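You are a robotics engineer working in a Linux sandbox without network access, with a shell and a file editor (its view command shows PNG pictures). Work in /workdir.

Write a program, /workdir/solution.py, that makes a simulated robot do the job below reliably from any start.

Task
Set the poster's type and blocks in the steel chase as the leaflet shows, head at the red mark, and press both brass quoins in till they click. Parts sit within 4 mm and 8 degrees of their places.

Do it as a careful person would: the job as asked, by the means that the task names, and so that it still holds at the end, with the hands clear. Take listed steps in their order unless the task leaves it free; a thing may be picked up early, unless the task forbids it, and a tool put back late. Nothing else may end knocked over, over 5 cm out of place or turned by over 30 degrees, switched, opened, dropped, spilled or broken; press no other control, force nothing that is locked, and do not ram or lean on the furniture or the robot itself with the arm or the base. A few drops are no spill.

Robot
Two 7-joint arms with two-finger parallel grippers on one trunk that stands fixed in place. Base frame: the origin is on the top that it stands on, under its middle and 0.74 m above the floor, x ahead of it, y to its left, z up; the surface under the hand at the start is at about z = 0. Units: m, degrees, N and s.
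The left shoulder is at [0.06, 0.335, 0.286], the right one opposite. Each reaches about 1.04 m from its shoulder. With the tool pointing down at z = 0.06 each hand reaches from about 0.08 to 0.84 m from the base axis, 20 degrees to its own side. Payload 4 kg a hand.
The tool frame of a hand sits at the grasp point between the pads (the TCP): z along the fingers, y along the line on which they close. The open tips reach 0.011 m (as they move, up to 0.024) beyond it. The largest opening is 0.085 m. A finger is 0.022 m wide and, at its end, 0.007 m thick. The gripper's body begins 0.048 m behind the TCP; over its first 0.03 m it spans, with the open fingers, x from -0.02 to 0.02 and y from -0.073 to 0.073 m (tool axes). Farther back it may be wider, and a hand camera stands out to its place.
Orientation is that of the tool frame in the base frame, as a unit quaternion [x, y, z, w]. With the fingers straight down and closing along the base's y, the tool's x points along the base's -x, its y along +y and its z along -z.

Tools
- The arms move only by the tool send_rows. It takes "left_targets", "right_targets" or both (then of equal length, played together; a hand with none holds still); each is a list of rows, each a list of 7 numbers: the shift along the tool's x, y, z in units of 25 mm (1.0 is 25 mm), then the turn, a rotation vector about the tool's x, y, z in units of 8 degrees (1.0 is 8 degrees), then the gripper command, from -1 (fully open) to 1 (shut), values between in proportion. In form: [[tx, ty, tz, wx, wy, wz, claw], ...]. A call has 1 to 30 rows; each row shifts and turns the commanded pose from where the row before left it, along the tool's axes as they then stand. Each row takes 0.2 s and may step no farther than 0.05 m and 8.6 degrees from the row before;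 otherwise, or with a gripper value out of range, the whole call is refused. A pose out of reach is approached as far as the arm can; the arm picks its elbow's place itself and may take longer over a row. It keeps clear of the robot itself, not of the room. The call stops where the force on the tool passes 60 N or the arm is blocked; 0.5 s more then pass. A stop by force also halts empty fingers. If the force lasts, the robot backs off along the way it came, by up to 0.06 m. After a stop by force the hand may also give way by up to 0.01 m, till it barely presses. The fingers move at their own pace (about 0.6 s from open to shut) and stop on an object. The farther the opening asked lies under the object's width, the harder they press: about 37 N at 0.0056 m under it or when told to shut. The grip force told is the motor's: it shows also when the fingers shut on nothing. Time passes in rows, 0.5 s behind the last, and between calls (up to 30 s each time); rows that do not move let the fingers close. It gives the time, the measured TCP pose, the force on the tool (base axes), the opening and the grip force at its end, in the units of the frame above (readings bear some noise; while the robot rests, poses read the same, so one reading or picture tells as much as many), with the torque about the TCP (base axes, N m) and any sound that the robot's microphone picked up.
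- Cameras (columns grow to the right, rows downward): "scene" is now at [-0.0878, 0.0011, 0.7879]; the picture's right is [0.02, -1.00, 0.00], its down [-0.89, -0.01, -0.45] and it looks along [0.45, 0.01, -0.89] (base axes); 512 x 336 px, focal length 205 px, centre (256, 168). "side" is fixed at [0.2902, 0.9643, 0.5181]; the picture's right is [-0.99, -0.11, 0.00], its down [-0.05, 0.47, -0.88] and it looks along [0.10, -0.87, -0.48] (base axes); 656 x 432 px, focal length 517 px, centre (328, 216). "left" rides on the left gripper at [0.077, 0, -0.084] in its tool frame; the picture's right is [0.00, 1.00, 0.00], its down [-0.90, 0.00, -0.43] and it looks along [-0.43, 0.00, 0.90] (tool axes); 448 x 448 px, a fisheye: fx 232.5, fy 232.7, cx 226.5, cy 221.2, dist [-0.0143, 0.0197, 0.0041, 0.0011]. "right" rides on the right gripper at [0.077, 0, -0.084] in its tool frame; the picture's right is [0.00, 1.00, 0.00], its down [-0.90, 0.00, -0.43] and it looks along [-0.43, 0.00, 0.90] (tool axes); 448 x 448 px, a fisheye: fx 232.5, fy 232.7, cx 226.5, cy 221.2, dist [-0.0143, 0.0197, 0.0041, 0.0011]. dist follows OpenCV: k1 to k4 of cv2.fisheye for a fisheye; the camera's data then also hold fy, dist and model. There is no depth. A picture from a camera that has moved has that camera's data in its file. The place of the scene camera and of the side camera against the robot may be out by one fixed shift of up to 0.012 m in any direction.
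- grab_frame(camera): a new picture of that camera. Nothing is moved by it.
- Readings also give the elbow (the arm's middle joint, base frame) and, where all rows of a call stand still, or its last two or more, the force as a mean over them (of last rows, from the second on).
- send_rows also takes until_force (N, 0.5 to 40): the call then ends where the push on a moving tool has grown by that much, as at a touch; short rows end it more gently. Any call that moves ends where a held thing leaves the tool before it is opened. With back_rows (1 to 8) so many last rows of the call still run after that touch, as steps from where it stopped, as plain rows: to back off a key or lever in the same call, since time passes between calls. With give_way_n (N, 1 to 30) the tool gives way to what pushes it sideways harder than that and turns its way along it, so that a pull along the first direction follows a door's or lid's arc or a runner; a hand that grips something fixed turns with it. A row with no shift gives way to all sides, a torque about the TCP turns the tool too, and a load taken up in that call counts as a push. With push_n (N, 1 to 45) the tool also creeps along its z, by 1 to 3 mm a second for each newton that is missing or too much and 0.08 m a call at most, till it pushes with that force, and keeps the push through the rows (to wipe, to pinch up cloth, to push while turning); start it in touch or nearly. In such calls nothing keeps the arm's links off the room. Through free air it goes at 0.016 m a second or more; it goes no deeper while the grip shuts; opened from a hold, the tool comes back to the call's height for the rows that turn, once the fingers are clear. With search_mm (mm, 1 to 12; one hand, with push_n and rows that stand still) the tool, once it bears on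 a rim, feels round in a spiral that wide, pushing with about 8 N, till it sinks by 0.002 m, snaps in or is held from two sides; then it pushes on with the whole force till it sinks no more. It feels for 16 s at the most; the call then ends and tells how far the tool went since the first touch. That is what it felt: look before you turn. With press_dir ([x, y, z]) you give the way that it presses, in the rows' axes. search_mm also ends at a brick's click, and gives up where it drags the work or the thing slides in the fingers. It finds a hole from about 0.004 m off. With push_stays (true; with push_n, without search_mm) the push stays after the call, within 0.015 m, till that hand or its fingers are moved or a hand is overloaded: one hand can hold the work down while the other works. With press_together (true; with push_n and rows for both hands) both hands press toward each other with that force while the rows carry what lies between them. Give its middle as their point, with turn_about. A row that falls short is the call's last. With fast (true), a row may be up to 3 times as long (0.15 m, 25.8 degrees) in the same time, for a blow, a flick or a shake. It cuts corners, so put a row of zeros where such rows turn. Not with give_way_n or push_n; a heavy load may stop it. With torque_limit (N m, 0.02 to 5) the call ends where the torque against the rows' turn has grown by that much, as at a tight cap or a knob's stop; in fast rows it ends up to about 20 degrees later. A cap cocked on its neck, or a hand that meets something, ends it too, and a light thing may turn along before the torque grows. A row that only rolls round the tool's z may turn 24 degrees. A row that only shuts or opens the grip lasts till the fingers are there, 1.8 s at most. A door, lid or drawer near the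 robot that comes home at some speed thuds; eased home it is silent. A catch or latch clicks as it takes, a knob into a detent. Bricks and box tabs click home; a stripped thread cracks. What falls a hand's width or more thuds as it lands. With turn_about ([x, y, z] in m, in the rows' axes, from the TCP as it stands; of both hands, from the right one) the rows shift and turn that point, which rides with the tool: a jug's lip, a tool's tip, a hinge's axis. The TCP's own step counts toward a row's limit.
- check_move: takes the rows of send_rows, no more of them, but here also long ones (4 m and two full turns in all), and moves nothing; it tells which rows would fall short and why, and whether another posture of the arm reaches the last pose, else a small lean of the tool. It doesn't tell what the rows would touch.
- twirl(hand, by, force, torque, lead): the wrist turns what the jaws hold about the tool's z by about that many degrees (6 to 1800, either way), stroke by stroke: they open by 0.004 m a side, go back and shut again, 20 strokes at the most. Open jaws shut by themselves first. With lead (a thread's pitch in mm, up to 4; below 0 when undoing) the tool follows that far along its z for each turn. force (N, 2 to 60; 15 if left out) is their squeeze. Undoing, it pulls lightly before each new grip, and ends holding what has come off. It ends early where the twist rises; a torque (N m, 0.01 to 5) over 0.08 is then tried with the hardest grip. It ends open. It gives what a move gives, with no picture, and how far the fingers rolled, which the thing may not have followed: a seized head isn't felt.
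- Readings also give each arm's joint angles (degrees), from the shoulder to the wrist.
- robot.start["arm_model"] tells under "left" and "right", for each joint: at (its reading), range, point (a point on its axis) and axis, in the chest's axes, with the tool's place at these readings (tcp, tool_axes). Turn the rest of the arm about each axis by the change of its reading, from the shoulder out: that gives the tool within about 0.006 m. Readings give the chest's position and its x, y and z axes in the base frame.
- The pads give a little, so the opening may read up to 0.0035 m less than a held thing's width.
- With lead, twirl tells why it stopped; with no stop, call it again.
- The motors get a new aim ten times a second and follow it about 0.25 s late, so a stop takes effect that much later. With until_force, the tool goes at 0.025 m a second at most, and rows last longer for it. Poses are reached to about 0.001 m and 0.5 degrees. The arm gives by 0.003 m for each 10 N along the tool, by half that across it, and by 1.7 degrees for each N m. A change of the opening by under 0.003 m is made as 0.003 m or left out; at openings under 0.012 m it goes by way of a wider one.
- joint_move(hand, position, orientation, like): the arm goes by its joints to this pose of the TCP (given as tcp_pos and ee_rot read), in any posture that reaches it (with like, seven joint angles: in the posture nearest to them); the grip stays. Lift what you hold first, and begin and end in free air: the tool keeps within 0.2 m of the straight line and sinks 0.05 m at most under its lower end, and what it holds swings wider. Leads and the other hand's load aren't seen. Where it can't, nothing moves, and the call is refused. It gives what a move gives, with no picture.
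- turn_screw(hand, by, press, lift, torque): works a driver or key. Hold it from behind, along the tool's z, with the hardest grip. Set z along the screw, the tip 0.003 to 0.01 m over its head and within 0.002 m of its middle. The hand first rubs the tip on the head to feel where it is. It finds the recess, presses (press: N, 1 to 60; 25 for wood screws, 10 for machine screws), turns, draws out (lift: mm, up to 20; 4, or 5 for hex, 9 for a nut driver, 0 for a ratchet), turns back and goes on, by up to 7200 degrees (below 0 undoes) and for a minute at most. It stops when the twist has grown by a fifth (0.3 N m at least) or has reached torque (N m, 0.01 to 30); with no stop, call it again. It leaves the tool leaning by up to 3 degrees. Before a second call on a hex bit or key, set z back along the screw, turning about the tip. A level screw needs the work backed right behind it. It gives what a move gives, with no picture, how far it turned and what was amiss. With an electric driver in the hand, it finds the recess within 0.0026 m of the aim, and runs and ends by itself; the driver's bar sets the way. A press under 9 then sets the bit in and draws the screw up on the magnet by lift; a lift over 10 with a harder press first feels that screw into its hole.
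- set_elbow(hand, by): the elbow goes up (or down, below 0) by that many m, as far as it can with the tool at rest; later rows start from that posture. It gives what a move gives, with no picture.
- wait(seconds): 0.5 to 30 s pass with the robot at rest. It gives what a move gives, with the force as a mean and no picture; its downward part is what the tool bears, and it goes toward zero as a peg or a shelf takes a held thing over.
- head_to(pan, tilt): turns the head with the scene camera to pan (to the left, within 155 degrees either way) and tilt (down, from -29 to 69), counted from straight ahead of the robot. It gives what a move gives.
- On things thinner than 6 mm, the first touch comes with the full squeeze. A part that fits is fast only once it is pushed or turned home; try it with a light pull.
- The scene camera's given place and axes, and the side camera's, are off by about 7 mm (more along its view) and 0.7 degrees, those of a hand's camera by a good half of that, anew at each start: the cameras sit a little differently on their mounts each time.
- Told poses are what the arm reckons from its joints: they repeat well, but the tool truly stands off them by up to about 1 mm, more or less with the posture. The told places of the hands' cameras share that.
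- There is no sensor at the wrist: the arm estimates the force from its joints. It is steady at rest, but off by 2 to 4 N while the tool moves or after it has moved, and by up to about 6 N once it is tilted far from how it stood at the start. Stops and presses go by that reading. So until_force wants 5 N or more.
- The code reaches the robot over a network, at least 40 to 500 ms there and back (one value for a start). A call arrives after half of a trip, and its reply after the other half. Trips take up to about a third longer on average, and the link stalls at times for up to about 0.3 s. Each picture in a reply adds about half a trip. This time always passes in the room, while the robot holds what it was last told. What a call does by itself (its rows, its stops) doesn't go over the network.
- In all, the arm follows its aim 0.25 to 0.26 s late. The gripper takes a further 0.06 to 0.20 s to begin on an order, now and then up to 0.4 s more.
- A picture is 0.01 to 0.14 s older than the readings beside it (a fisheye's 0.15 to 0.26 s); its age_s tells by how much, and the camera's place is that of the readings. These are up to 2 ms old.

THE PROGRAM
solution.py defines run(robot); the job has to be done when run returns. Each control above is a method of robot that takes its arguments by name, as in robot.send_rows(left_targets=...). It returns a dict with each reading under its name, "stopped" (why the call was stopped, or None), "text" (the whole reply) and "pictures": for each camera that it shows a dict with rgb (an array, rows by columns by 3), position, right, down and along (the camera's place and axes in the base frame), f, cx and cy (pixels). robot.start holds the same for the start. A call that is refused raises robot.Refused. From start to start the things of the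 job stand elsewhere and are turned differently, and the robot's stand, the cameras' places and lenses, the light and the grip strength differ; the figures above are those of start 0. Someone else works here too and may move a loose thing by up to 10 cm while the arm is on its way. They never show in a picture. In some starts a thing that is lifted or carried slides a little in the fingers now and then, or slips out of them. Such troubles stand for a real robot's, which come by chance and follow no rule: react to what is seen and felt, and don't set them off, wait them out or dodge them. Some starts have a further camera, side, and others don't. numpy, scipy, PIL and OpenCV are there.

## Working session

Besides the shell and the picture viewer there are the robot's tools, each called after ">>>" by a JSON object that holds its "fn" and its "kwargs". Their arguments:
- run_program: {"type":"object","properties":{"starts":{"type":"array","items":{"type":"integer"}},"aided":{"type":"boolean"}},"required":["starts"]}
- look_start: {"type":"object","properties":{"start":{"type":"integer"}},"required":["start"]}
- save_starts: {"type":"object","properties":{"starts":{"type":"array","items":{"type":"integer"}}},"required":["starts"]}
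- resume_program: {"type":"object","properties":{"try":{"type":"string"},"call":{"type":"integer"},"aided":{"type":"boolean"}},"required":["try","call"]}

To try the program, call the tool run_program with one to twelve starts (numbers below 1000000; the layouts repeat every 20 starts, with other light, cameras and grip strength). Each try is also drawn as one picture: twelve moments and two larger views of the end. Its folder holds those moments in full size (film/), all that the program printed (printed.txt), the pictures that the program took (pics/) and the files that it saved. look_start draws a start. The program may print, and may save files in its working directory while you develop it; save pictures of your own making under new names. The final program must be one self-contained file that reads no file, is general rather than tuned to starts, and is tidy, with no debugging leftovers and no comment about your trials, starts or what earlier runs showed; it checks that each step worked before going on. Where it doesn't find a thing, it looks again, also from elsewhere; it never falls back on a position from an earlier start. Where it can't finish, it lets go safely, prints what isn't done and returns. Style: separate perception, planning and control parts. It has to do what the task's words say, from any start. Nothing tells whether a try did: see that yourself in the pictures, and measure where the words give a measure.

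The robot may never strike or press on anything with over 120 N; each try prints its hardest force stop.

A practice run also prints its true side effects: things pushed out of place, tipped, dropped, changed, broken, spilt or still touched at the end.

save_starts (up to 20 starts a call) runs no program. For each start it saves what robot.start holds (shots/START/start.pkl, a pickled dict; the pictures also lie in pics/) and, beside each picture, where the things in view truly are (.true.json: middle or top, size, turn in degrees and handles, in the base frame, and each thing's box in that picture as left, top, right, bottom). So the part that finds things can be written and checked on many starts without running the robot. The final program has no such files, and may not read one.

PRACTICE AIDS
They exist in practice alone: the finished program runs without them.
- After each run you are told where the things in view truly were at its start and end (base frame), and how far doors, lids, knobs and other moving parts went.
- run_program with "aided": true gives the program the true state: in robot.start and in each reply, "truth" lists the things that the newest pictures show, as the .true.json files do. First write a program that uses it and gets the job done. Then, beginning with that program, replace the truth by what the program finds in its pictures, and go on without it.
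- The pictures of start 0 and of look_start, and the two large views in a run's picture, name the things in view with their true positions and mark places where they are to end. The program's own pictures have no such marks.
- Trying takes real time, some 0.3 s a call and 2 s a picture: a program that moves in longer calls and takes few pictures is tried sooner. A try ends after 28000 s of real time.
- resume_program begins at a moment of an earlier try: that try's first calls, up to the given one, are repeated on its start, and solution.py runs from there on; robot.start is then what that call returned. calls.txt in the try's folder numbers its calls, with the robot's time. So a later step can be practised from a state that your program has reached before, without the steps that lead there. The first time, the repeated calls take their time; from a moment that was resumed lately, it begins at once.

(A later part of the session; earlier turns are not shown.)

```bash
cd /workdir && cat src/e_arm.py src/f_plan.py
```

```text
# ======================================================================================
# Planning
# ======================================================================================

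DOWN = turn(180 * Y)
ROW_LENGTH, ROW_TURN = 36.0, 7.5


def tool_pose(place, yaw, lean=(0, 0, 0)):
    """The tool pointing down, turned about the vertical and then leant by a level rotation vector."""
    return shift(*place) @ turn(lean) @ turn(yaw * Z) @ DOWN


def yaw_and_lean(tool):
    lean = swing(-Z, tool[:3, 2])
    return heading(-(turn(-lean) @ tool)[:3, 0]), lean


def straight(start, end, step=ROW_LENGTH, angle=ROW_TURN):
    """Evenly spaced poses after start, up to end."""
    between = offset(start, end)
    count = max(1, math.ceil(max(np.linalg.norm(between[:3]) / step, np.linalg.norm(between[3:]) / angle)))
    return [nudged(start, between * (i + 1) / count) for i in range(count)]


class Reach:
    """What one arm can do with its elbow up."""

    ROLL_LIMIT = 165

    def __init__(self, model, chest):
        points = apply(chest, 1000 * np.array(model["point"] + [model["tcp"]]))
        self.shoulder = points[1]
        self.upper, self.fore, self.hand = (np.linalg.norm(points[i + 2] - points[i]) for i in (1, 3, 5))
        self.pan_sign = np.sign(model["axis"][0][2])
        self.roll_sign = np.sign(np.dot(model["axis"][6], model["tool_axes"][2]))
        self.nearest, self.farthest = self._span(model["range"][3][1] - 3), self._span(model["range"][3][0] + 22)

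    def _span(self, bend):
        return math.sqrt(self.upper ** 2 + self.fore ** 2 + 2 * self.upper * self.fore * math.cos(math.radians(bend)))

    def wrist(self, tool):
        return tool[:3, 3] - self.hand * tool[:3, 2]

    def elbow(self, tool):
        way = self.wrist(tool) - self.shoulder
        span = np.linalg.norm(way)
        along = (span ** 2 + self.upper ** 2 - self.fore ** 2) / (2 * span)
        upward = unit(Z - way * way[2] / span ** 2)
        return self.shoulder + along * way / span + math.sqrt(max(self.upper ** 2 - along ** 2, 0)) * upward

    def roll(self, tool):
        """The last joint's turn about the tool's z; zero with the camera away from the elbow."""
        return -heading((self.wrist(tool) - self.elbow(tool)) @ tool[:3, :3])

    def bend(self, tool):
        """The wrist's bend, and how much of it goes the same way as the elbow's."""
        wrist = self.wrist(tool)
        bend = swing(unit(wrist - self.elbow(tool)), tool[:3, 2])
        return np.linalg.norm(bend), bend @ unit(np.cross(Z, wrist - self.shoulder))

    def posture(self, tool):
        """The joint angles for a tool that points straight down."""
        wrist, elbow = self.wrist(tool), self.elbow(tool)
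        links = [Z, elbow - self.shoulder, wrist - elbow, -Z]
        first, second, third = (np.linalg.norm(swing(a, b)) for a, b in zip(links, links[1:]))
        return [self.pan_sign * heading(wrist - self.shoulder), first, 0, second, 0, third, self.roll_sign * self.roll(tool)]

    def strain(self, point):
        """A cost for working at a point that is awkwardly near or far."""
        return (max(abs(level_distance(point, self.shoulder) - 400) - 50, 0) / 30) ** 2

    def allows(self, tool):
        if not self.nearest <= np.linalg.norm(self.wrist(tool) - self.shoulder) <= self.farthest:
            return False
        bend, downward = self.bend(tool)
        return 12 < bend < 108 and downward > 8 and abs(self.roll(tool)) < self.ROLL_LIMIT

    def effort(self, tool):
        """A cost for nearing the last joint's end, the arm's full stretch or a straight wrist."""
        stretch = np.linalg.norm(self.wrist(tool) - self.shoulder)
        return (self.roll(tool) / 85) ** 4 + (stretch / 470) ** 4 + (max(38 - self.bend(tool)[1], 0) / 7) ** 2

    def sweep(self, start, end, roll, turning, bow):
        """Poses from start to end that keep off the shoulder and turn the way the last joint can.

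        `roll` is that joint's turn at the start, `turning` the stretch of the way over which the
        tool turns, and `bow` how far the way bends away from the trunk."""
        (yaw, lean), (end_yaw, end_lean) = yaw_and_lean(start), yaw_and_lean(end)
        bearing = heading(self.wrist(end) - self.shoulder) - heading(self.wrist(start) - self.shoulder)
        expected = wrapped(bearing) - (self.roll(end) - roll)
        spin = expected + wrapped(end_yaw - yaw - expected)
        shares, poses = np.linspace(0, 1, 25), [start]
        for share, turned in zip(shares[1:], np.interp(shares[1:], turning, (0, 1))):
            place = (start + share * (end - start))[:3, 3] + 2 * bow * math.sqrt(share * (1 - share)) * X
            tool = tool_pose(place, yaw + turned * spin, lean + turned * (end_lean - lean))
            way = self.wrist(tool) - self.shoulder
            lacking = math.sqrt(max(self.nearest ** 2 - way[2] ** 2, 0)) - np.linalg.norm(way[:2])
            poses.append(shift(*max(lacking, 0) * unit(way[:2])) @ tool)
        steps = np.array([apart(a, b) for a, b in zip(poses, poses[1:])]) / (ROW_LENGTH, ROW_TURN)
        done = np.concatenate([[0], np.cumsum(steps.max(1) + 1e-6)])
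        marks = np.interp(np.linspace(0, done[-1], math.ceil(done[-1]) + 1)[1:-1], done, range(len(poses)))
        return [nudged(poses[int(mark)], mark % 1 * offset(poses[int(mark)], poses[int(mark) + 1]))
                for mark in marks] + [end]


# ---- Where each part goes ----

# A part's place in the chase when all is pushed up to the head and to the left. `beside` is the
# height of what stands left of it; a part that `closes` its line has to enter a tight gap.
Slot = namedtuple("Slot", "shape line place beside closes")


def lay_out():
    slots, y = [], CHASE.inner[1]
    for number, line in enumerate(LEAFLET):
        x, beside = -CHASE.inner[0], CHASE.rim
        for index, shape in enumerate(line):
            width, length, height = shape.half
            if shape.is_quoin:
                place = np.mean(CHASE.quoin_marks[index][:2]), (y - CHASE.inner[1]) / 2, height
            else:
                place = x + width, y - length, height
            slots.append(Slot(shape, number, place, beside, index == len(line) - 1 and not shape.is_quoin))
            x, beside = x + 2 * width, 2 * height
        y -= 2 * line[0].half[1]
    return slots


SLOTS = lay_out()


def is_upright(part):
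    return part.frame[2, 2] > 0.75


def equal_poses(part):
    return [part.frame, part.frame @ turn(180 * Z)] if part.shape.reversible else [part.frame]


def misfit(part, slot, chase):
    """The vector of six by which the part is off the slot."""
    return min((offset(chase @ shift(*slot.place), frame) for frame in equal_poses(part)),
               key=lambda error: np.linalg.norm(error[3:]))


def lies_near(error):
    """Whether a part with this misfit lies flat in the chase, a push or two from its slot."""
    return (np.abs(error - (4, -40, 0, 0, 0, 0)) < (7, 43, 3, 5, 5, 12)).all()


def is_home(error, pushed):
    """Whether the part sits tight, or well within its tolerance where further pushes have not helped."""
    return (np.abs(error[[0, 1, 5]]) < np.array([2.2, 1.2, 2]) + min(0.6 * max(pushed - 1, 0), 1.8)).all()


def levelled(shape, frame):
    """The pose without any slope that is too slight to tell from none."""
    up = frame[2, :3] * (np.abs(frame[2, :3]) * np.maximum(shape.half, 12) > 1.0)
    return frame @ turn(swing(unit(up), frame[2, :3]))


def near_foot(slot, short=-12):
    """Whether a finger behind the part, that far short of its slot, would stand over the chase's rim."""
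    return slot.place[1] + short - slot.shape.half[1] < 22 - CHASE.inner[1]


def farthest_back(slot):
    """How far short of its slot a part may be set down."""
    return 0 if slot.shape.is_quoin else min(slot.place[1] - slot.shape.half[1] + CHASE.inner[1] - 3, 26)


# ---- Choosing grips and ways ----

# `hold` is the tool's pose in the frame of the part, which lies at `frame`; `goal` is where the part
# is put down to be taken afresh, or None if it goes into the chase.
Move = namedtuple("Move", "cost arm part frame hold width opening goal")
HOVER, CARRY_HEIGHT, SIDE_ROOM, LET_GO = 45.0, 50.0, 3.0, 5.0
QUARTER_TURNS = [pose(rotation) for rotation in Rotation.create_group("O").as_matrix().round()]


def hold_at(tip, width, spin=0, pitch=0):
    """The tool's pose with the finger tips, that far apart, round the given point."""
    return shift(*tip) @ turn(pitch * Y) @ turn(spin * Z) @ DOWN @ shift(z=-tip_reach(width))


def pad_offset(shape):
    """How far right of the part's middle a finger has to be to pass the neighbour on the left."""
    return max(PAD_HALF_WIDTH + 2 - shape.half[0], 0)


def seating_holds(slot):
    """Holds from head to foot that keep the pads clear of the part's neighbours, each with its cost."""
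    (_, right), (_, head), (_, top) = slot.shape.spans[-1]
    aside, height = pad_offset(slot.shape), top - (7.5 if slot.shape.is_quoin else 10)
    if near_foot(slot) or (slot.closes and aside):
        height = max(height, CHASE.rim + 1.5 - slot.shape.half[2] - 6 * slot.shape.is_stick)
    for spin, pitch in itertools.product((0, 180), (0,) if right < 16 else (0, -14, 14)):
        yield abs(pitch) / 2, hold_at((aside, 0, height + abs(pitch) / 12), 2 * head, spin, pitch), 2 * head


@functools.lru_cache(maxsize=None)
def staging_holds(shape, up, sign, tipping):
    """Holds that carry a part as it lies, with one of its axes up, or tip it a quarter turn toward upright."""
    holds = []
    for axes in QUARTER_TURNS:
        (width, length, height), face = np.abs(shape.half @ axes[:3, :3]), axes[2, :3]
        if axes[up, 2] * sign <= 0 or 2 * length > WIDE_OPEN - 8 or (face[1] and shape.is_quoin):
            continue
        if tipping:
            slants = [(side, side * pitch, 0) for side in (-1, 1) for pitch in (35, 45, 55)
                      if side == face[0] or face[2] < 0]
        else:
            slants = [(0, pitch, 0) for pitch in (0, -15, 15, -30, 30, -42, 42)]
            slants += [(0, 0, -14), (0, 0, 14), (-1, 0, 0), (1, 0, 0)]
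        for (side, pitch, askew), depth in itertools.product(slants, (11, 6)):
            lean = math.radians(abs(pitch))
            z = max(height - depth, PAD_HALF_WIDTH * math.sin(lean) + 2.2 - height)
            x = max(width - depth, PAD_HALF_WIDTH * math.cos(lean) + 2.2 - width) if tipping else 5 + width / 4
            hold = axes @ turn(askew * X) @ hold_at((side * x, 0, z), 2 * length, 0, pitch)
            posture = turn(-90 * side * tipping * Y) @ inverse(axes)
            if hand_body(2 * length + 10).at(settled(shape, posture, 0) @ hold).points()[..., 2].min() > 0.4:
                cost = abs(pitch) / 10 + abs(askew) + 11 - depth + 6 * abs(side) * (not tipping)
                holds.append((cost, hold, 2 * length, posture))
    return holds


class Planner:
    """Chooses grips, resting places and ways that keep clear of what is known."""

    def __init__(self, arms):
        self.arms, self.bench, self.tried = arms, None, []

    def room(self, body, obstacles):
        """The gap round a body; clutter counts as a steep heap."""
        points = body.points(3)
        heap = np.minimum(1.9 * self.bench.depth_in_clutter(points) + 25, 290)
        return min(body.gap(obstacles, 12), (points[..., 2] - heap).min())

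    def risk(self, arm, tool, openings, obstacles):
        """The cost of having the hand at this pose, or infinity where it cannot be."""
        if not (arm.reach.allows(tool) and arm.reach.allows(tool @ shift(z=-HOVER))):
            return math.inf
        bodies = [hand_body(opening).at(tool) for opening in openings] + [hand_body(openings[0]).at(tool @ shift(z=-HOVER))]
        room = min(self.room(body, obstacles) for body in bodies)
        if room < 1:
            return math.inf
        points = bodies[0].points(3)
        over_clutter = ((self.bench.depth_in_clutter(points) > -15) & (points[..., 2] < 170)).any()
        return 6 / room + 40 * over_clutter + arm.reach.effort(tool)

    def grasp(self, arm, part, frame, hold, width, obstacles, cost):
        """The move that comes round the part with the fingers well apart or, failing that, only just."""
        for earlier in (move.frame @ move.hold for move in self.tried[-12:] if move.arm is arm):
            if np.linalg.norm(arm.reach.wrist(earlier) - arm.reach.wrist(frame @ hold)) < 25:
                cost += 20 if apart(earlier, frame @ hold)[1] < 10 else 10
        for opening, dearer in ((min(width + 15, WIDE_OPEN), 0), (width + 8, 5)):
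            risk = self.risk(arm, frame @ hold, (opening, width), obstacles)
            if risk < math.inf:
                return [Move(cost + dearer + risk + 3 * arm.parked, arm, part, frame, hold, width, opening, None)]
        return []

    def count_try(self, move):
        """Notes the move as tried; returns how often its part has now been gone for where it lies."""
        self.tried.append(move)
        return sum(each.part.shape is move.part.shape and apart(each.frame, move.frame)[0] < 8 for each in self.tried)

    def seaters(self, slot):
        """The arms that can bring a part to the slot, each with a cost, a hold and that hold's width."""
        seat = self.bench.chase @ shift(*slot.place)
        for arm, (cost, hold, width) in itertools.product(self.arms, seating_holds(slot)):
            if all(arm.reach.allows(seat @ shift(0, -back) @ hold) for back in (0, farthest_back(slot))):
                yield arm, cost + (arm.reach.roll(seat @ hold) / 85) ** 4, hold, width

    def seating_moves(self, part, slot, obstacles):
        """Grasps of an upright part with which it can go straight into the chase."""
        seat = self.bench.chase @ shift(*slot.place)
        for (arm, cost, hold, width), frame in itertools.product(self.seaters(slot), equal_poses(part)):
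            effort = cost + np.sum(np.divide(apart(frame, seat), (100, 60)))
            yield from self.grasp(arm, part, levelled(part.shape, frame), hold, width, obstacles, effort)

    def handiest(self, tools):
        """The arm that best gets to these poses, and the poses, turned half round if that suits it."""
        options = [(arm, [tool @ turn(spin * Z) for tool in tools]) for arm in self.arms for spin in (0, 180)]
        return min(options, key=lambda each: (not all(map(each[0].reach.allows, each[1])), each[0].parked,
                                              apart(each[0].aim, each[1][0])[1]))

    def staging_grasps(self, part, arms, obstacles, tipping):
        """Grasps for putting the part down elsewhere, each with the posture that it then has."""
        frame = levelled(part.shape, part.frame)
        up = np.argmax(np.abs(frame[2, :3]))
        for cost, hold, width, posture in staging_holds(part.shape, up, np.sign(frame[2, up]), tipping):
            for arm in arms:
                for move in self.grasp(arm, part, frame, hold, width, obstacles, cost):
                    yield move, posture

    def outlook(self, part, slot, arm, obstacles):
        """The cost of the best grasp that would take the part on from where it lies."""
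        if is_upright(part):
            return min((move.cost for move in self.seating_moves(part, slot, obstacles)), default=math.inf)
        return 42 * round(1 - part.frame[2, 2]) + min((move.cost for move, _ in self.staging_grasps(part, [arm], obstacles, True)), default=math.inf)

    def resting_spots(self, part, slot, arm):
        """The points on the board that are roomy and easy to reach, each with its cost."""
        things, radius = self.bench.things(part), np.hypot(*part.shape.half[:2])
        x, y = self.bench.board_half - radius - 8
        spots, next_arms = [], {seater[0] for seater in self.seaters(slot)} or {arm}
        for spot in apply(self.bench.board, [(a, b, BOARD_TOP) for a in np.linspace(-x, x, 29) for b in np.linspace(-y, y, 9)]):
            room = Boxes(shift(*spot)[None], np.array([[0, 0, 60]])).gap(things, radius + 45) - radius
            if room > 5:
                strain = (arm.reach.strain(spot) + min(other.reach.strain(spot) for other in next_arms)) / 2
                ways = np.linalg.norm(spot - part.frame[:3, 3]) + np.linalg.norm(spot - self.bench.chase[:3, 3])
                spots.append((120 / room + strain + ways / 120, spot))
        return sorted(spots, key=lambda each: each[0])[:24:2]

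    def with_goal(self, move, posture, slot, spots):
        """The move completed by the best place and turn for putting the part down in this posture."""
        part, obstacles, options = move.part, self.bench.obstacles(move.part), []
        for (cost, spot), yaw in itertools.product(spots, range(0, 360, 24)):
            goal = settled(part.shape, shift(*spot) @ turn(yaw * Z) @ posture, BOARD_TOP + 0.6)
            cost += self.risk(move.arm, goal @ move.hold, (move.width + 10,), obstacles)
            if cost < math.inf:
                options.append((cost + apart(move.frame @ move.hold, goal @ move.hold)[1] / 60, goal))
        best = move._replace(cost=math.inf)
        for cost, goal in sorted(options, key=lambda each: each[0])[:60]:
            if move.cost + cost + (8 if goal[2, 2] > 0.8 else 55) < best.cost:
                cost += move.cost + self.outlook(part._replace(frame=goal), slot, move.arm, obstacles)
                best = move._replace(cost=cost, goal=goal) if cost < best.cost else best
        return best

    def staging_moves(self, part, slot, tipping):
        """Moves that put the part down on a free spot where it can be taken better."""
        spots = {arm: self.resting_spots(part, slot, arm) for arm in self.arms}
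        grasps = self.staging_grasps(part, self.arms, self.bench.obstacles(part), tipping)
        for move, posture in sorted(grasps, key=lambda each: each[0].cost)[:12]:
            move = self.with_goal(move, posture, slot, spots[move.arm])
            if move.cost < math.inf:
                yield move

    def next_move(self, parts, slot, wanted=True):
        """Straight into the chase if one of the parts allows it with ease, otherwise by way of a free spot."""
        moves = [move for part in filter(is_upright, parts) if wanted
                 for move in self.seating_moves(part, slot, self.bench.obstacles(part))]
        for tipping, part in itertools.product((True, False), parts):
            if not any(move.cost < (30 if move.goal is None else 60) for move in moves):
                moves += itertools.islice(self.staging_moves(part, slot, tipping), 3)
        return min(moves, key=lambda move: move.cost, default=None)

    def drag(self, part):
        """For a part that no grip fits: arms, and ways for shut fingers on its top to draw it clear, the best first."""
        obstacles, body = self.bench.obstacles(part), part.shape.bulk.at(part.frame)
        standing = obstacles.only(obstacles.points()[..., 2].max(1) > 13)
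        inward = unit((self.bench.chase - part.frame)[:3, 3])
        way = max((apply(turn(angle * Z), 25 * X) for angle in range(0, 360, 15)),
                  key=lambda step: body.at(shift(*step)).gap(standing, 25) + 0.3 * step @ inward
                  + 3 * min(body.at(shift(*step / 3)).gap(standing), 0))
        top, options = shift(*part.frame[:2, 3], body.points()[..., 2].max()), []
        for arm, yaw, pitch in itertools.product(self.arms, range(0, 360, 20), (0, -20, 20, -35, 35, -48, 48)):
            start = top @ turn(yaw * Z) @ hold_at((0, 0, abs(pitch) / 6), 0, 0, pitch)
            risk = sum(self.risk(arm, shift(*step + 2 * Z) @ start, (0,), obstacles) for step in (0, way))
            if risk < math.inf:
                options.append((abs(pitch) + risk, arm, start, way))
        return [option[1:] for option in sorted(options, key=lambda each: each[0])]

    def release_point(self, slot, hold, width):
        """How far short of its slot, and how high, the fingers have room to let the part go; None if nowhere."""
        earlier = [each.shape.bulk.at(shift(*each.place) @ shift(-1.5)) for each in SLOTS[:SLOTS.index(slot)]]
        obstacles, seat = Boxes.joined([CHASE.bulk] + earlier), shift(*slot.place)
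        farthest = farthest_back(slot)
        body = Boxes.joined([hand_body(width), hand_body(width + LET_GO)]).at(hold)
        for lift in np.arange(0.6, 1 if slot.shape.is_quoin else 12):
            for back in np.linspace(min(farthest, 11), farthest, 9):
                if body.at(seat @ shift(0, -back, lift)).gap(obstacles, 3) > 0.5:
                    return min(back + 1, farthest), lift
        return None

    def pushes(self, part, slot):
        """Start and end poses of the shut fingers for each push that brings the part home; None without room."""
        error, (width, length, height) = misfit(part, slot, self.bench.chase), part.shape.half
        seat, skew = self.bench.chase @ shift(*slot.place), abs(math.sin(math.radians(error[5])))
        over_rim, margin, strokes = CHASE.rim + 0.5 - height, 5 + PAD_HALF_WIDTH * skew, []
        if error[0] > 2.2 and not slot.closes:
            reach = width + PAD_HALF_WIDTH
            strokes.append([(error[0] + reach + margin, error[1], over_rim), (reach, error[1], over_rim)])
        aside, reach = pad_offset(part.shape), length + PAD_THICKNESS
        tip = over_rim if part.shape.is_stick and near_foot(slot, error[1]) else height - (2.7 if part.shape.relief else 4)
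        strokes.append([(aside, error[1] - reach - margin, tip), (aside, 0.6 - reach, tip)])
        strokes = [[seat @ hold_at(point, 0) for point in stroke] for stroke in strokes]
        things = self.bench.things(part)
        return strokes if all(hand_body(0).at(start).gap(things, 3) > -1 for start, _ in strokes) else None

    @staticmethod
    def lookout(move):
        """Where the hand checks on the part: just short of the grasp, or upright if the camera would be too low."""
        hover, middle = move.frame @ move.hold @ shift(z=-HOVER), move.frame[:3, 3]
        upright = tool_pose(middle + 75 * Z, yaw_and_lean(hover)[0])
        return upright if unit(apply(hover, CAMERA_PLACE) - middle)[2] < 0.6 and move.arm.reach.allows(upright) else hover

    def ways(self, arm, end, load=None):
        """Clear paths for the tool: up to carrying height, across, and down again."""
        body = hand_body(arm.asked_opening if load is None else round(arm.opening))
        body = body if load is None else Boxes.joined([body, load])
        obstacles = self.bench.obstacles() if self.bench else None
        for higher, bow, turning in itertools.product((0, 50, 130, 220), (0, 130), ((0, 1), (0.6, 1), (0, 0.4))):
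            first, last = (shift(z=max(CARRY_HEIGHT + higher - body.at(tool).points()[..., 2].min(), 0)) @ tool
                           for tool in (arm.aim, end))
            across = arm.reach.sweep(first, last, arm.roll, turning, bow)
            if not self.bench or all(self.room(body.at(tool), obstacles) > 4 for tool in across[:-1]):
                yield straight(arm.aim, first) + across + straight(last, end)

    def viewpoints(self, arm, point, height, roll):
        """Tool poses that put the camera over the point, those nearest the given wrist roll first."""
        poses = []
        outward = unit((point - arm.reach.shoulder) * (1, 1, 0))
        for farther, yaw in itertools.product((0, 50, 100), range(0, 360, 15)):
            tool = tool_pose((0, 0, 0), yaw)
            tool = shift(*(point[0], point[1], height) + farther * outward - apply(tool, CAMERA_PLACE)) @ tool
            if arm.reach.allows(tool):
                poses.append((abs(arm.reach.roll(tool) - roll) + 3 * farther, tool))
        for _, tool in sorted(poses, key=lambda each: each[0]):
            if not self.bench or self.room(hand_body(WIDE_OPEN).at(tool), self.bench.fixtures) > 10:
                yield tool


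def entry(slot, back, lift, room=SIDE_ROOM, trial=0):
    """The part's poses, from its slot, on the way in: down, then left against its neighbour.

    A part that closes a line finds its neighbour with the left end lowered while the right end
    is still above the rim, and only then sinks. A quoin goes down the middle of its gap."""
    if slot.shape.is_quoin:
        aside = (0, -0.9, 0.9)[trial]
        return [shift(0, aside, 19), shift(0, aside, 8), shift(0, -0.5, 4)]
    if not slot.closes:
        return [shift(room, -back, 27), shift(room, -back, lift + 0.5), shift(-0.3, -back, lift)]
    right, firmer = CHASE.rim + 4.5, -0.7 * trial
    left = min(slot.beside - 4.5, right)
    middle, slope = (left + right) / 2, turn(-Y * math.degrees((right - left) / (2 * slot.shape.half[0])))
    sloping = [shift(x, -back, z) @ slope for x, z in ((room, 27), (room, middle), (firmer - 0.5, middle))]
    return sloping + [shift(firmer - 0.2, -back, max(min(left, 8), lift)), shift(firmer + 0.4, -back, lift)]
```

```bash
cd /workdir && cat src/g_ctl.py
```

```text
# ======================================================================================
# Control
# ======================================================================================


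class Setback(Exception):
    """A step did not work out; the job goes on from what is then seen."""


class NoWay(Setback):
    """A move was not begun."""


class Rig:
    """The robot with its two arms, and its latest readings."""

    def __init__(self, robot):
        self.robot, self.reading = robot, robot.start
        chest = pose(np.array(robot.start["chest axes"]).T, 1000 * np.array(robot.start["chest position"]))
        self.arms = [Arm(self, side, Reach(robot.start["arm_model"][side], chest)) for side in ("left", "right")]
        self.head, self.clicked = Camera(), False

    def call(self, control, **arguments):
        try:
            reply = getattr(self.robot, control)(**arguments)
        except self.robot.Refused as refusal:
            raise Setback(f"{control} was refused: {refusal}") from refusal
        if "left_tcp_pos" in reply:
            self.reading = reply
        self.clicked |= any(sound in str(reply.get("heard")) for sound in ("snap", "click"))
        return reply

    def limbs(self, looking=None):
        """The robot's links as rods (start, end, radius), without the hand that looks."""
        rods = [((0, 0, 25), (0, 0, 300), 55)]
        for arm in self.arms:
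            shoulder, wrist = arm.reach.shoulder, arm.reach.wrist(arm.tool)
            rods += [(shoulder * (1, 1, 0) + 25 * Z, shoulder, 47), (shoulder, arm.elbow, 62), (arm.elbow, wrist, 56)]
            if arm is not looking:
                rods.append((wrist, arm.tool[:3, 3], 85))
        return rods

    def head_view(self):
        return View(self.call("grab_frame", camera="scene")["pictures"]["scene"], self.head, self.limbs())


class Arm:
    """One arm with its gripper and camera. Its `aim` is the commanded pose, from which rows go on."""

    def __init__(self, rig, side, reach):
        self.rig, self.side, self.reach = rig, side, reach
        outward = np.sign(reach.shoulder[1])
        self.camera, self.rest = Camera(), tool_pose(reach.shoulder + (270, 190 * outward, 55), -60 * outward)
        self.aim, self.asked_opening, self.parked = self.tool, WIDE_OPEN, False

    def read(self, name):
        return np.array(self.rig.reading[f"{self.side}_{name}"], float)

    @property
    def tool(self):
        return pose(Rotation.from_quat(self.read("ee_rot")).as_matrix(), 1000 * self.read("tcp_pos"))

    @property
    def elbow(self):
        return 1000 * self.read("elbow")

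    @property
    def sag(self):
        return self.reach.elbow(self.tool) - self.elbow

    @property
    def twisted(self):
        """Whether the wrist has flipped over or the elbow has swung far down."""
        return self.read("joint angles")[5] < 0 or np.linalg.norm(self.sag) > 350

    @property
    def opening(self):
        return 1000 * float(self.read("grip_width"))

    @property
    def roll(self):
        return self.reach.roll_sign * self.read("joint angles")[6]

    @property
    def holding(self):
        return self.asked_opening == 0 and self.opening > 4

    def rows(self, poses):
        claw = float(np.clip(1 - 2 * self.asked_opening / WIDE_OPEN, -1, 1))
        steps = [offset(a, b) / (25, 25, 25, 8, 8, 8) for a, b in zip([self.aim] + poses, poses)]
        return {f"{self.side}_targets": [step.tolist() + [claw] for step in steps]}

    def can_follow(self, poses):
        chosen = np.unique(np.linspace(0, len(poses) - 1, 30).round().astype(int))
        return "fall short" not in self.rig.call("check_move", **self.rows([poses[i] for i in chosen]))["text"]

    def follow(self, poses, **options):
        """Moves through the poses; returns why it stopped early, or None."""
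        for chosen in np.array_split(np.array(poses), math.ceil(len(poses) / 28)):
            rows = self.rows(straight(self.aim, chosen[0], 48, 8.4) + list(chosen[1:]))
            reply = self.rig.call("send_rows", **rows, **options)
            distance, angle = apart(self.tool, chosen[-1])
            if reply["stopped"] or distance > 6 or angle > 4:
                self.aim = self.tool
                return reply["stopped"] or "the arm fell short"
            self.aim = nudged(chosen[-1], 0.3 * offset(chosen[-1], self.tool))
        return None

    def must_follow(self, poses):
        stopped = self.follow(poses)
        if stopped:
            raise Setback(stopped)

    def move_to(self, end, step=ROW_LENGTH):
        self.must_follow(straight(self.aim, end, step))

    def creep(self, corners):
        """Moves slowly from pose to pose until something resists; returns why it stopped, or None."""
        poses = [each for a, b in zip([self.aim] + corners, corners) for each in straight(a, b, 4, 1.5) + [b]]
        return self.follow(poses, until_force=10)

    def press(self, force, way=()):
        """Pushes straight down, on the spot or all along a way, and eases off again."""
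        for push, poses in ((force, [self.aim] * 6 + list(way)), (1, [self.aim] * 6)):
            self.rig.call("send_rows", **self.rows(poses), push_n=push, press_dir=(-self.aim[2, :3]).tolist())
        self.aim = self.tool

    def grip(self, opening):
        self.asked_opening = opening
        self.follow([self.aim])

    def raise_elbow(self):
        if np.linalg.norm(self.sag) > 140 and self.tool[2, 3] > 55 and self.read("joint angles")[5] > 30:
            self.rig.call("set_elbow", hand=self.side, by=self.sag[2] / 1000)

    def untwist(self):
        """Lifts the hand and goes to its resting place by the joints, into the usual posture."""
        self.follow(straight(self.aim, shift(z=self.rest[2, 3] - self.aim[2, 3]) @ self.aim))
        self.rig.call("joint_move", hand=self.side, position=(self.rest[:3, 3] / 1000).tolist(),
                      orientation=Rotation.from_matrix(self.rest[:3, :3]).as_quat().tolist(),
                      like=[float(angle) for angle in self.reach.posture(self.rest)])
        self.aim = self.tool

    def view(self):
        picture = self.rig.call("grab_frame", camera=self.side)["pictures"][self.side]
        return View(picture, self.camera, self.rig.limbs(self), self.tool, self.opening)
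```

```bash
cd /workdir && cat src/h_job.py src/z_dev.py
```

```text
MOST_STEPS, MOST_STEPS_A_PART = 220, 30


class Compositor:
    """Does the job part by part, looking at the outcome of each step."""

    def __init__(self, robot):
        self.rig = Rig(robot)
        self.planner = Planner(self.rig.arms)
        self.arm, self.bench = self.rig.arms[0], None
        self.steps, self.searched, self.efforts, self.pushed = 0, None, Counter(), Counter()

    # ---- Getting about ----

    def travel(self, end, load=None):
        self.arm.raise_elbow()
        if self.arm.twisted and load is None:
            with contextlib.suppress(Setback):
                self.arm.untwist()
        for way in itertools.islice(self.planner.ways(self.arm, end, load), 12):
            if self.arm.can_follow(way):
                return self.arm.must_follow(way + [end])
        raise NoWay("there is no clear way")

    def park(self):
        try:
            self.travel(self.arm.rest)
        except NoWay:
            self.arm.untwist()
        self.arm.parked = True

    def use(self, arm):
        if arm is not self.arm and not self.arm.parked:
            self.park()
        self.arm, arm.parked = arm, False

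    # ---- Looking ----

    def views_from(self, stations):
        """A picture from over each (point, height, wrist roll) that the arm can get to."""
        views, self.arm.asked_opening = [], WIDE_OPEN
        for point, height, roll in stations:
            for tool in itertools.islice(self.planner.viewpoints(self.arm, point, height, roll), 0, 12, 4):
                try:
                    self.travel(tool)
                except Setback:
                    continue
                views.append(self.arm.view())
                break
        return views

    def sweep_side(self, chase):
        side = np.sign(self.arm.reach.shoulder[1])
        stations = (-130, 150, 50), (80, 170, 30), (80, 310, 0), (-130, 290, 0), (-110, 430, -30), (80, 450, -60)
        return self.views_from([(chase[:3, 3] + (x, side * y, 0), 285, side * roll) for x, y, roll in stations])

    def find_chase(self):
        for pan in (None, 30, -30, 0):
            if pan is not None:
                self.rig.call("head_to", pan=pan, tilt=58)
            chase, match = spot_chase(self.rig.head_view())
            if match > 0.7:
                return chase
            for arm in self.rig.arms:
                self.use(arm)
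            self.park()
        raise Setback("the chase is not to be seen")

    def learn_camera(self, chase):
        """Calibrates the working hand's camera at the chase; returns the chase's pose and the pictures."""
        arm, side = self.arm, np.sign(self.arm.reach.shoulder[1])
        for higher in (0, 25, 50):
            views = self.views_from([(chase[:3, 3], height + higher, side * roll)
                                     for height, roll in ((250, -110), (165, -40), (210, 50))])
            if len(views) > 1:
                seen, match = spot_chase(views[0])
                chase = calibrate(arm.camera, views, seen if match > 0.7 else chase)
                arm.camera.wood = wood_colour(views, chase)
                if all(edge_support(CHASE, chase, [view])[0] > 0.55 for view in views):
                    return chase, views
        raise Setback("the chase is not made out from close by")

    def get_bearings(self):
        """Learns both hand cameras and finds the chase and all the parts."""
        chase, views = self.find_chase(), []
        for arm in self.rig.arms[::-1]:
            self.use(arm)
            chase, close = self.learn_camera(chase)
            views += close + self.sweep_side(chase)
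        self.bench = self.planner.bench = Bench(chase, views)
        self.bench.add(find_parts(self.bench.missing(), views, self.bench.things()))

    def check_chase(self, views, held=None):
        """Whether the chase is about where it was; if not, finds it again from higher up."""
        if self.bench.follow_chase(views, held):
            return True
        self.arm.follow(straight(self.arm.aim, shift(z=max(220 - self.arm.aim[2, 3], 10)) @ self.arm.aim))
        view = self.arm.view()
        guesses = (snap_chase(guess, view) for guess in (self.bench.chase, spot_chase(view)[0]))
        self.bench.follow_chase([view], guess=max(guesses, key=lambda guess: edge_support(CHASE, guess, [view])[0]))
        return False

    def search_near(self, point):
        """Looks from three sides and finds the loose parts round the point afresh."""
        bench, roll = self.bench, np.clip(self.arm.roll, -90, 90)
        ways = apply(turn(47 * self.steps * Z), [(50, 0, 0), (-35, 55, 0), (-35, -55, 0)])
        views = self.views_from([(point + way, 215, roll) for way in ways])
        if len(views) < 2:
            return
        if level_distance(point, bench.chase[:3, 3]) < 160:
            self.check_chase(views)
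        bench.find_afresh(views, point)
        self.searched = self.steps

    def search_everywhere(self):
        bench, views = self.bench, []
        middle = bench.chase @ turn(47 * self.steps * Z) @ shift(25)
        for arm in sorted(self.rig.arms, key=lambda arm: arm.parked):
            self.use(arm)
            views += self.views_from([(middle[:3, 3], 260, 0)]) + self.sweep_side(middle)
        bench.find_afresh(views)

    def look_at(self, part, views):
        """Checks the part in the pictures; if it is gone, searches round its place and returns None."""
        if self.bench.over_chase(part) and not self.check_chase(views):
            return None
        seen = self.bench.recheck(part, views)
        if not seen:
            self.search_near(part.frame[:3, 3])
        return seen

    def inspect(self, slot):
        """Looks at the part in this slot from the head's side and from the foot's."""
        bench, views = self.bench, []
        middle = shift(*bench.placed[slot].frame[:3, 3]) @ pose(bench.chase[:3, :3])
        arm, tools = self.planner.handiest([middle @ shift(0, aside, 68) @ DOWN for aside in (25, -35)])
        self.use(arm)
        arm.asked_opening = WIDE_OPEN
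        for tool in tools:
            self.travel(tool)
            views.append(arm.view())
        seen = self.look_at(bench.unplace(slot), views)
        if seen and lies_near(misfit(seen, slot, bench.chase)):
            bench.place(seen, slot)

    # ---- Handling one part ----

    def pick(self, move):
        arm, grasp = self.arm, move.frame @ move.hold
        if apart(arm.aim, grasp)[1] > 15:
            self.travel(grasp @ shift(z=-HOVER))
        arm.move_to(grasp @ shift(z=-22))
        if arm.creep([grasp]) and apart(arm.tool, grasp)[0] > 2.5:
            raise Setback("the fingers met something")
        arm.grip(0)
        self.bench.forget(move.part)
        if not -4.5 < arm.opening - move.width < 2 + move.part.shape.relief * abs(move.hold[2, 1]):
            raise Setback("the grip is not as wide as the part")

    def carry(self, move, goal):
        """Brings the part over the goal; returns how it then sits in the fingers, and the picture."""
        shape, arm = move.part.shape, self.arm
        self.travel(settled(shape, goal, CARRY_HEIGHT) @ move.hold, shape.bulk.at(inverse(move.hold)))
        view = arm.view()
        if not arm.holding:
            raise Setback("the part slipped out")
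        return find_in_hand(shape, move.hold, view), view

    def let_go(self, move, wider, ground):
        """Opens the fingers and draws the hand back; returns the part as it should now lie."""
        arm, shape = self.arm, move.part.shape
        frame = settled(shape, levelled(shape, arm.tool @ inverse(move.hold)), ground)
        arm.grip(move.width + wider)
        arm.move_to(arm.aim @ shift(z=-25), 13)
        return self.bench.grounded(Sighting(0, shape, frame))

    def put_down(self, move):
        hold, _ = self.carry(move, move.goal)
        move = move if hold is None else move._replace(hold=hold)
        self.arm.move_to(shift(z=25) @ move.goal @ move.hold)
        self.arm.creep([move.goal @ move.hold])
        self.bench.add([self.let_go(move, 10, BOARD_TOP)])

    def press_in(self, seat, hold):
        """Presses the held quoin down till it clicks, trying a little to either side if it does not."""
        for along, force in ((0, 32), (0, 45), (2, 45), (-2, 45), (4, 45), (-4, 45)):
            self.arm.creep([seat @ shift(along, -0.6, height) @ hold for height in (4.5, 1)])
            if not self.arm.holding:
                raise Setback("the quoin slipped out")
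            self.arm.press(force)
            if self.rig.clicked:
                return True
            self.arm.creep([shift(z=4.5) @ self.arm.aim])
        return self.rig.clicked

    def enter(self, move, slot, release, trial):
        """Takes the held part along its way into the chase; returns whether it got there."""
        arm, bench, seat = self.arm, self.bench, self.bench.chase @ shift(*slot.place)
        jutting = [misfit(part, other, bench.chase)[0] for other, part in bench.placed.items() if other.line == slot.line]
        room = SIDE_ROOM + max(jutting + [0]) + trial
        way = [seat @ step @ move.hold for step in entry(slot, *release, room, trial)]
        arm.move_to(shift(z=8) @ way[0])
        if arm.creep(way) and apart(arm.tool, way[-1])[0] > 3.5:
            return False
        return self.press_in(seat, move.hold) if slot.shape.is_quoin else True

    def set_in(self, move, slot):
        """Sets the held part down in the chase or, if it will not go in, on a free spot."""
        bench, planner, shape = self.bench, self.planner, slot.shape
        release = planner.release_point(slot, move.hold, move.width)
        for trial in range(3):
            hold, view = self.carry(move, bench.chase @ shift(*slot.place) @ entry(slot, *(release or (0, 0)))[0])
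            move = move if hold is None else move._replace(hold=hold)
            release = planner.release_point(slot, move.hold, move.width)
            if not release or hold is None:
                break
            held = shape.bulk.at(self.arm.tool @ inverse(hold))
            if self.check_chase([view], held) and self.enter(move, slot, release, trial):
                part = self.let_go(move, LET_GO, bench.chase[2, 3])
                return bench.place(part._replace(quality=float(shape.is_quoin)), slot)
        else:
            bench.doubt_last_line()
        move = planner.with_goal(move, np.eye(4), slot, planner.resting_spots(move.part, slot, move.arm))
        if move.goal is None:
            raise Setback("there is no free spot")
        return self.put_down(move)

    def push_home(self, slot):
        bench, part = self.bench, self.bench.placed[slot]
        self.pushed[slot] += 1
        for stroke in self.planner.pushes(part, slot) or []:
            arm, (start, end) = self.planner.handiest(stroke)
            self.use(arm)
            arm.grip(0)
            self.travel(shift(z=14) @ start)
            arm.creep([start, end])
            moved = apart(arm.tool, end)[0] < 7
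            bench.placed[slot] = Sighting(0, slot.shape, bench.chase @ shift(*slot.place) if moved else part.frame)
            away = shift(*3 * unit((start - end)[:3, 3])) @ arm.aim
            arm.must_follow([away] + straight(away, shift(z=25) @ away))

    def drag_clear(self, part):
        options = self.planner.drag(part)[:5]
        if options:
            arm, start, way = options[self.steps % len(options)]
            self.use(arm)
            arm.grip(0)
            self.travel(start @ shift(z=-15))
            arm.creep([start])
            arm.press(7, straight(arm.aim, shift(*way) @ arm.aim, 2))
            arm.move_to(arm.aim @ shift(z=-25))
        self.search_near(part.frame[:3, 3])

    def fetch(self, slot, parts, wanted=True):
        """Takes one of the parts into the slot, or a stage nearer to it."""
        move = self.planner.next_move(parts, slot, wanted)
        if not move and self.searched != self.steps - 1:
            return self.search_near(parts[0].frame[:3, 3])
        if not move or self.planner.count_try(move) % 4 == 0:
            return self.drag_clear(move.part if move else parts[0])
        self.use(move.arm)
        self.arm.asked_opening = move.opening
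        self.travel(self.planner.lookout(move))
        part = self.look_at(move.part, [self.arm.view()])
        frames = [frame for frame in equal_poses(part) if apart(frame, move.frame)[1] < 15] if part else []
        if not frames:
            return None
        move = move._replace(part=part, frame=levelled(part.shape, frames[0]))
        self.rig.clicked, self.pushed[slot] = False, 0
        self.pick(move)
        return self.set_in(move, slot) if move.goal is None else self.put_down(move)

    # ---- The job ----

    def is_done(self, slot):
        part = self.bench and self.bench.placed.get(slot)
        return bool(part and part.quality) and (
            slot.shape.is_quoin or is_home(misfit(part, slot, self.bench.chase), self.pushed[slot]))

    def advance(self, slot):
        """Takes the one step that brings this slot nearer to being filled."""
        bench = self.bench
        if slot in bench.placed and self.pushed[slot] > 4:
            return self.fetch(slot, [bench.unplace(slot)])
        if slot in bench.placed:
            part = bench.placed[slot]
            released = not self.pushed[slot] and not is_home(misfit(part, slot, bench.chase), 0)
            return self.push_home(slot) if part.quality or released else self.inspect(slot)
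        strays = [part for part in bench.loose if bench.over_chase(part)]
        parts = [part for part in strays or bench.loose if part.shape is slot.shape]
        for part in parts:
            if lies_near(misfit(part, slot, bench.chase)) and (
                    self.rig.clicked if slot.shape.is_quoin else self.planner.pushes(part, slot)):
                return bench.place(part, slot)
        if parts:
            return self.fetch(slot, parts)
        if strays:
            return self.fetch(next(each for each in SLOTS if each.shape is strays[0].shape), strays[:1], False)
        return self.search_everywhere()

    def let_go_safely(self):
        """Lowers anything held till it rests, opens the fingers and lifts the hand."""
        arm = self.arm
        if arm.holding:
            arm.creep([shift(z=min(tip_reach(arm.opening) + 8 - arm.aim[2, 3], 0)) @ arm.aim])
        arm.grip(min(arm.opening + 8, WIDE_OPEN))
        arm.follow(straight(arm.aim, shift(z=40) @ arm.aim))

    def work(self):
        self.get_bearings()
        upset = None
        for self.steps in range(MOST_STEPS):
            slot = next((each for each in SLOTS if not self.is_done(each)), None)
            if slot is None:
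                return
            self.efforts[slot] += 1
            if self.efforts[slot] > MOST_STEPS_A_PART:
                raise Setback(f"the {slot.shape.name} would not go in")
            try:
                if upset is None:
                    self.advance(slot)
                else:
                    where, upset = upset, None
                    self.search_near(where)
            except Setback as setback:
                if self.arm.holding or not isinstance(setback, NoWay):
                    upset = self.arm.tool[:3, 3]
                    self.let_go_safely()

    def finish(self):
        """Takes the hand away and returns the slots that are not filled."""
        try:
            self.let_go_safely()
            self.park()
        except Setback as setback:
            print("The hand could not be parked:", setback)
        return [slot for slot in SLOTS if not self.is_done(slot)]


def run(robot):
    compositor = Compositor(robot)
    try:
        compositor.work()
    except Setback as setback:
        print("Stopped:", setback)
    left = compositor.finish()
    if left:
        print("Not set:", ", ".join(slot.shape.name for slot in left))
    else:
        print("The forme is set and both quoins have clicked.")


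# DEV
import resource, sys, time, pickle, traceback
_LOG = open('log.txt', 'w', buffering=1); _VIEWS = []; _C = []
def _p(*a): print(f"{_C[0].rig.reading['clock']:.0f}" if _C else '', *a, file=_LOG)
def _r(a, n=1): return np.round(np.asarray(a, float), n).tolist()
def _wrap(owner, name, show):
    f = owner[name] if isinstance(owner, dict) else getattr(owner, name)
    def g(*a, **k):
        r = f(*a, **k); show(r, *a, **k); return r
    owner.__setitem__(name, g) if isinstance(owner, dict) else setattr(owner, name, g)
def _pre(owner, name, show):
    f = getattr(owner, name)
    def g(*a, **k):
        show(*a, **k); return f(*a, **k)
    setattr(owner, name, g)
_N = [0]
def _call(r, rig, control, **k):
    _N[0] += 1
    if r.get('stopped') or r.get('heard'): _p('  #', _N[0], control, (r.get('stopped') or '')[:75], 'HEARD '+str(r['heard']) if r.get('heard') else '')
    if control == 'set_elbow': _p('  elbow', round(k['by'], 3))
    if control == 'check_move' and 'fall short' in r['text']: _p('  check', r['text'][:130].replace('\n', ' '))
_wrap(Rig, 'call', _call)
def _state():
    b = _C[0].bench if _C else None
    return b and dict(chase=b.chase, loose=[(x.quality, x.shape.name, x.frame) for x in b.loose], placed=[(SLOTS.index(s), x.quality, x.shape.name, x.frame) for s, x in b.placed.items()],
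                      arm=_C[0].arm.side, pushed={SLOTS.index(s): n for s, n in _C[0].pushed.items()})
def _view(r, v, picture, camera, limbs, tool=None, opening=85):
    _VIEWS.append(dict(picture=dict(picture), limbs=limbs, tool=tool, opening=opening, camera=camera.__dict__, call=_N[0], state=_state(), truth=_C[0].rig.reading.get('truth')))
_wrap(View, '__init__', _view)
_wrap(Compositor, '__init__', lambda r, c, robot: _C.append(c))
_wrap(globals(), 'find_parts', lambda r, w, *a: _p('find v', len(_VIEWS) - 1, len(r), 'of', len(w), [(x.shape.name, round(float(x.quality), 2), _r(x.frame[:3, 3], 0), _r(x.frame[2, 2])) for x in sorted(r, key=lambda x: x.quality)[:3]]))
_Q = [0]
_wrap(globals(), 'examine', lambda r, *a: _Q.append(round(float(r.quality), 2)))
_wrap(globals(), 'find_in_hand', lambda r, s, h, v: _p('  inhand v', len(_VIEWS) - 1, 'LOST' if r is None else (_r(edge_support(s, v.tool @ inverse(r), [v])[0], 2), _r(offset(inverse(h), inverse(r))))))
_wrap(Bench, 'recheck', lambda r, b, p, v: _p('  recheck' if len(v) == 1 else '  inspect', 'v', len(_VIEWS) - 1, p.shape.name, (round(float(r.quality), 2), _r(offset(p.frame, r.frame))) if r else ('LOST', _Q[-2:])))
_wrap(Bench, 'follow_chase', lambda r, b, v, *a, **k: _p('  chase', _r(b.chase[:3, 3]), _r(heading(b.chase[:3, 0]), 2), _r(edge_support(CHASE, b.chase, v, b.things())[0], 2), '' if r else 'LOST'))
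_wrap(Compositor, 'learn_camera', lambda r, c, ch: _p('cal', _r(r[0][:3, 3]), _r(offset(np.eye(4), c.arm.camera.error)), [_r(edge_support(CHASE, r[0], [v])[0], 2) for v in r[1]]))
_pre(Compositor, 'pick', lambda c, m: _p('PICK #', _N[0], m.part.shape.name, m.arm.side, 'cost', _r(m.cost), 'at', _r(m.frame[:3, 3], 0), 'lean', _r(np.linalg.norm(yaw_and_lean(m.frame @ m.hold)[1]), 0), 'roll', _r(m.arm.roll, 0), 'goal', m.goal is not None and _r(m.goal[:3, 3], 0)))
_wrap(Compositor, 'pick', lambda r, c, m: _p('  width', _r(c.arm.opening - m.width), 'err', _r(offset(m.frame @ m.hold, c.arm.tool))))
_wrap(Arm, 'creep', lambda r, a, cs, *x, **k: _p('  creep', _r(offset(cs[-1], a.tool)[:3]), 'F', _r(a.read('force'), 0)))
_wrap(Arm, 'press', lambda r, a, f, *x: _p('  press', f, _r(a.tool[:3, 3]), 'F', _r(a.read('force'), 0), a.rig.clicked))
_wrap(Compositor, 'enter', lambda r, c, m, s, rel, t: r or _p('CAUGHT #', _N[0], s.shape.name, _r(rel)))
_wrap(Planner, 'release_point', lambda r, p, s, *a: r or _p('NOROOM', s.shape.name))
_wrap(Planner, 'pushes', lambda r, p, x, s: r or _p('NOPUSH', s.shape.name))
_wrap(Arm, 'untwist', lambda r, a: _p('UNTWIST #', _N[0], _r(a.read('joint angles'), 0), _r(a.reach.posture(a.rest), 0)))
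_pre(Compositor, 'drag_clear', lambda c, p: _p('DRAG #', _N[0], p.shape.name))
_pre(Compositor, 'search_everywhere', lambda c: _p('EVERYWHERE #', _N[0], [s.name for s in c.bench.missing()]))
Setback.__init__ = lambda s, reason: _p('SETBACK #', _N[0], reason[:90])
_pre(Compositor, 'push_home', lambda c, s: _p('  push', c.pushed[s], 'from', _r(misfit(c.bench.placed[s], s, c.bench.chase))))
_wrap(Compositor, 'advance', lambda r, c, s: c.is_done(s) and _p('SEATED #', _N[0], s.shape.name, _r(misfit(c.bench.placed[s], s, c.bench.chase)), 'steps', c.efforts[s], 'cpu', round(time.process_time()), 'MB', resource.getrusage(0).ru_maxrss // 1024))
_run = run
def run(robot):
    try: _run(robot)
    except Exception: traceback.print_exc(file=_LOG); traceback.print_exc()
    finally:
        pickle.dump(_VIEWS, open('views.pkl', 'wb'))
        c = _C[0]
        if c.bench:
            b = c.bench
            pickle.dump(dict(cams={a.side: a.camera.__dict__ for a in c.rig.arms}, board=b.board, board_half=b.board_half, fixtures=tuple(b.fixtures), explained=np.packbits(b.explained)), open('bench.pkl', 'wb'))
```

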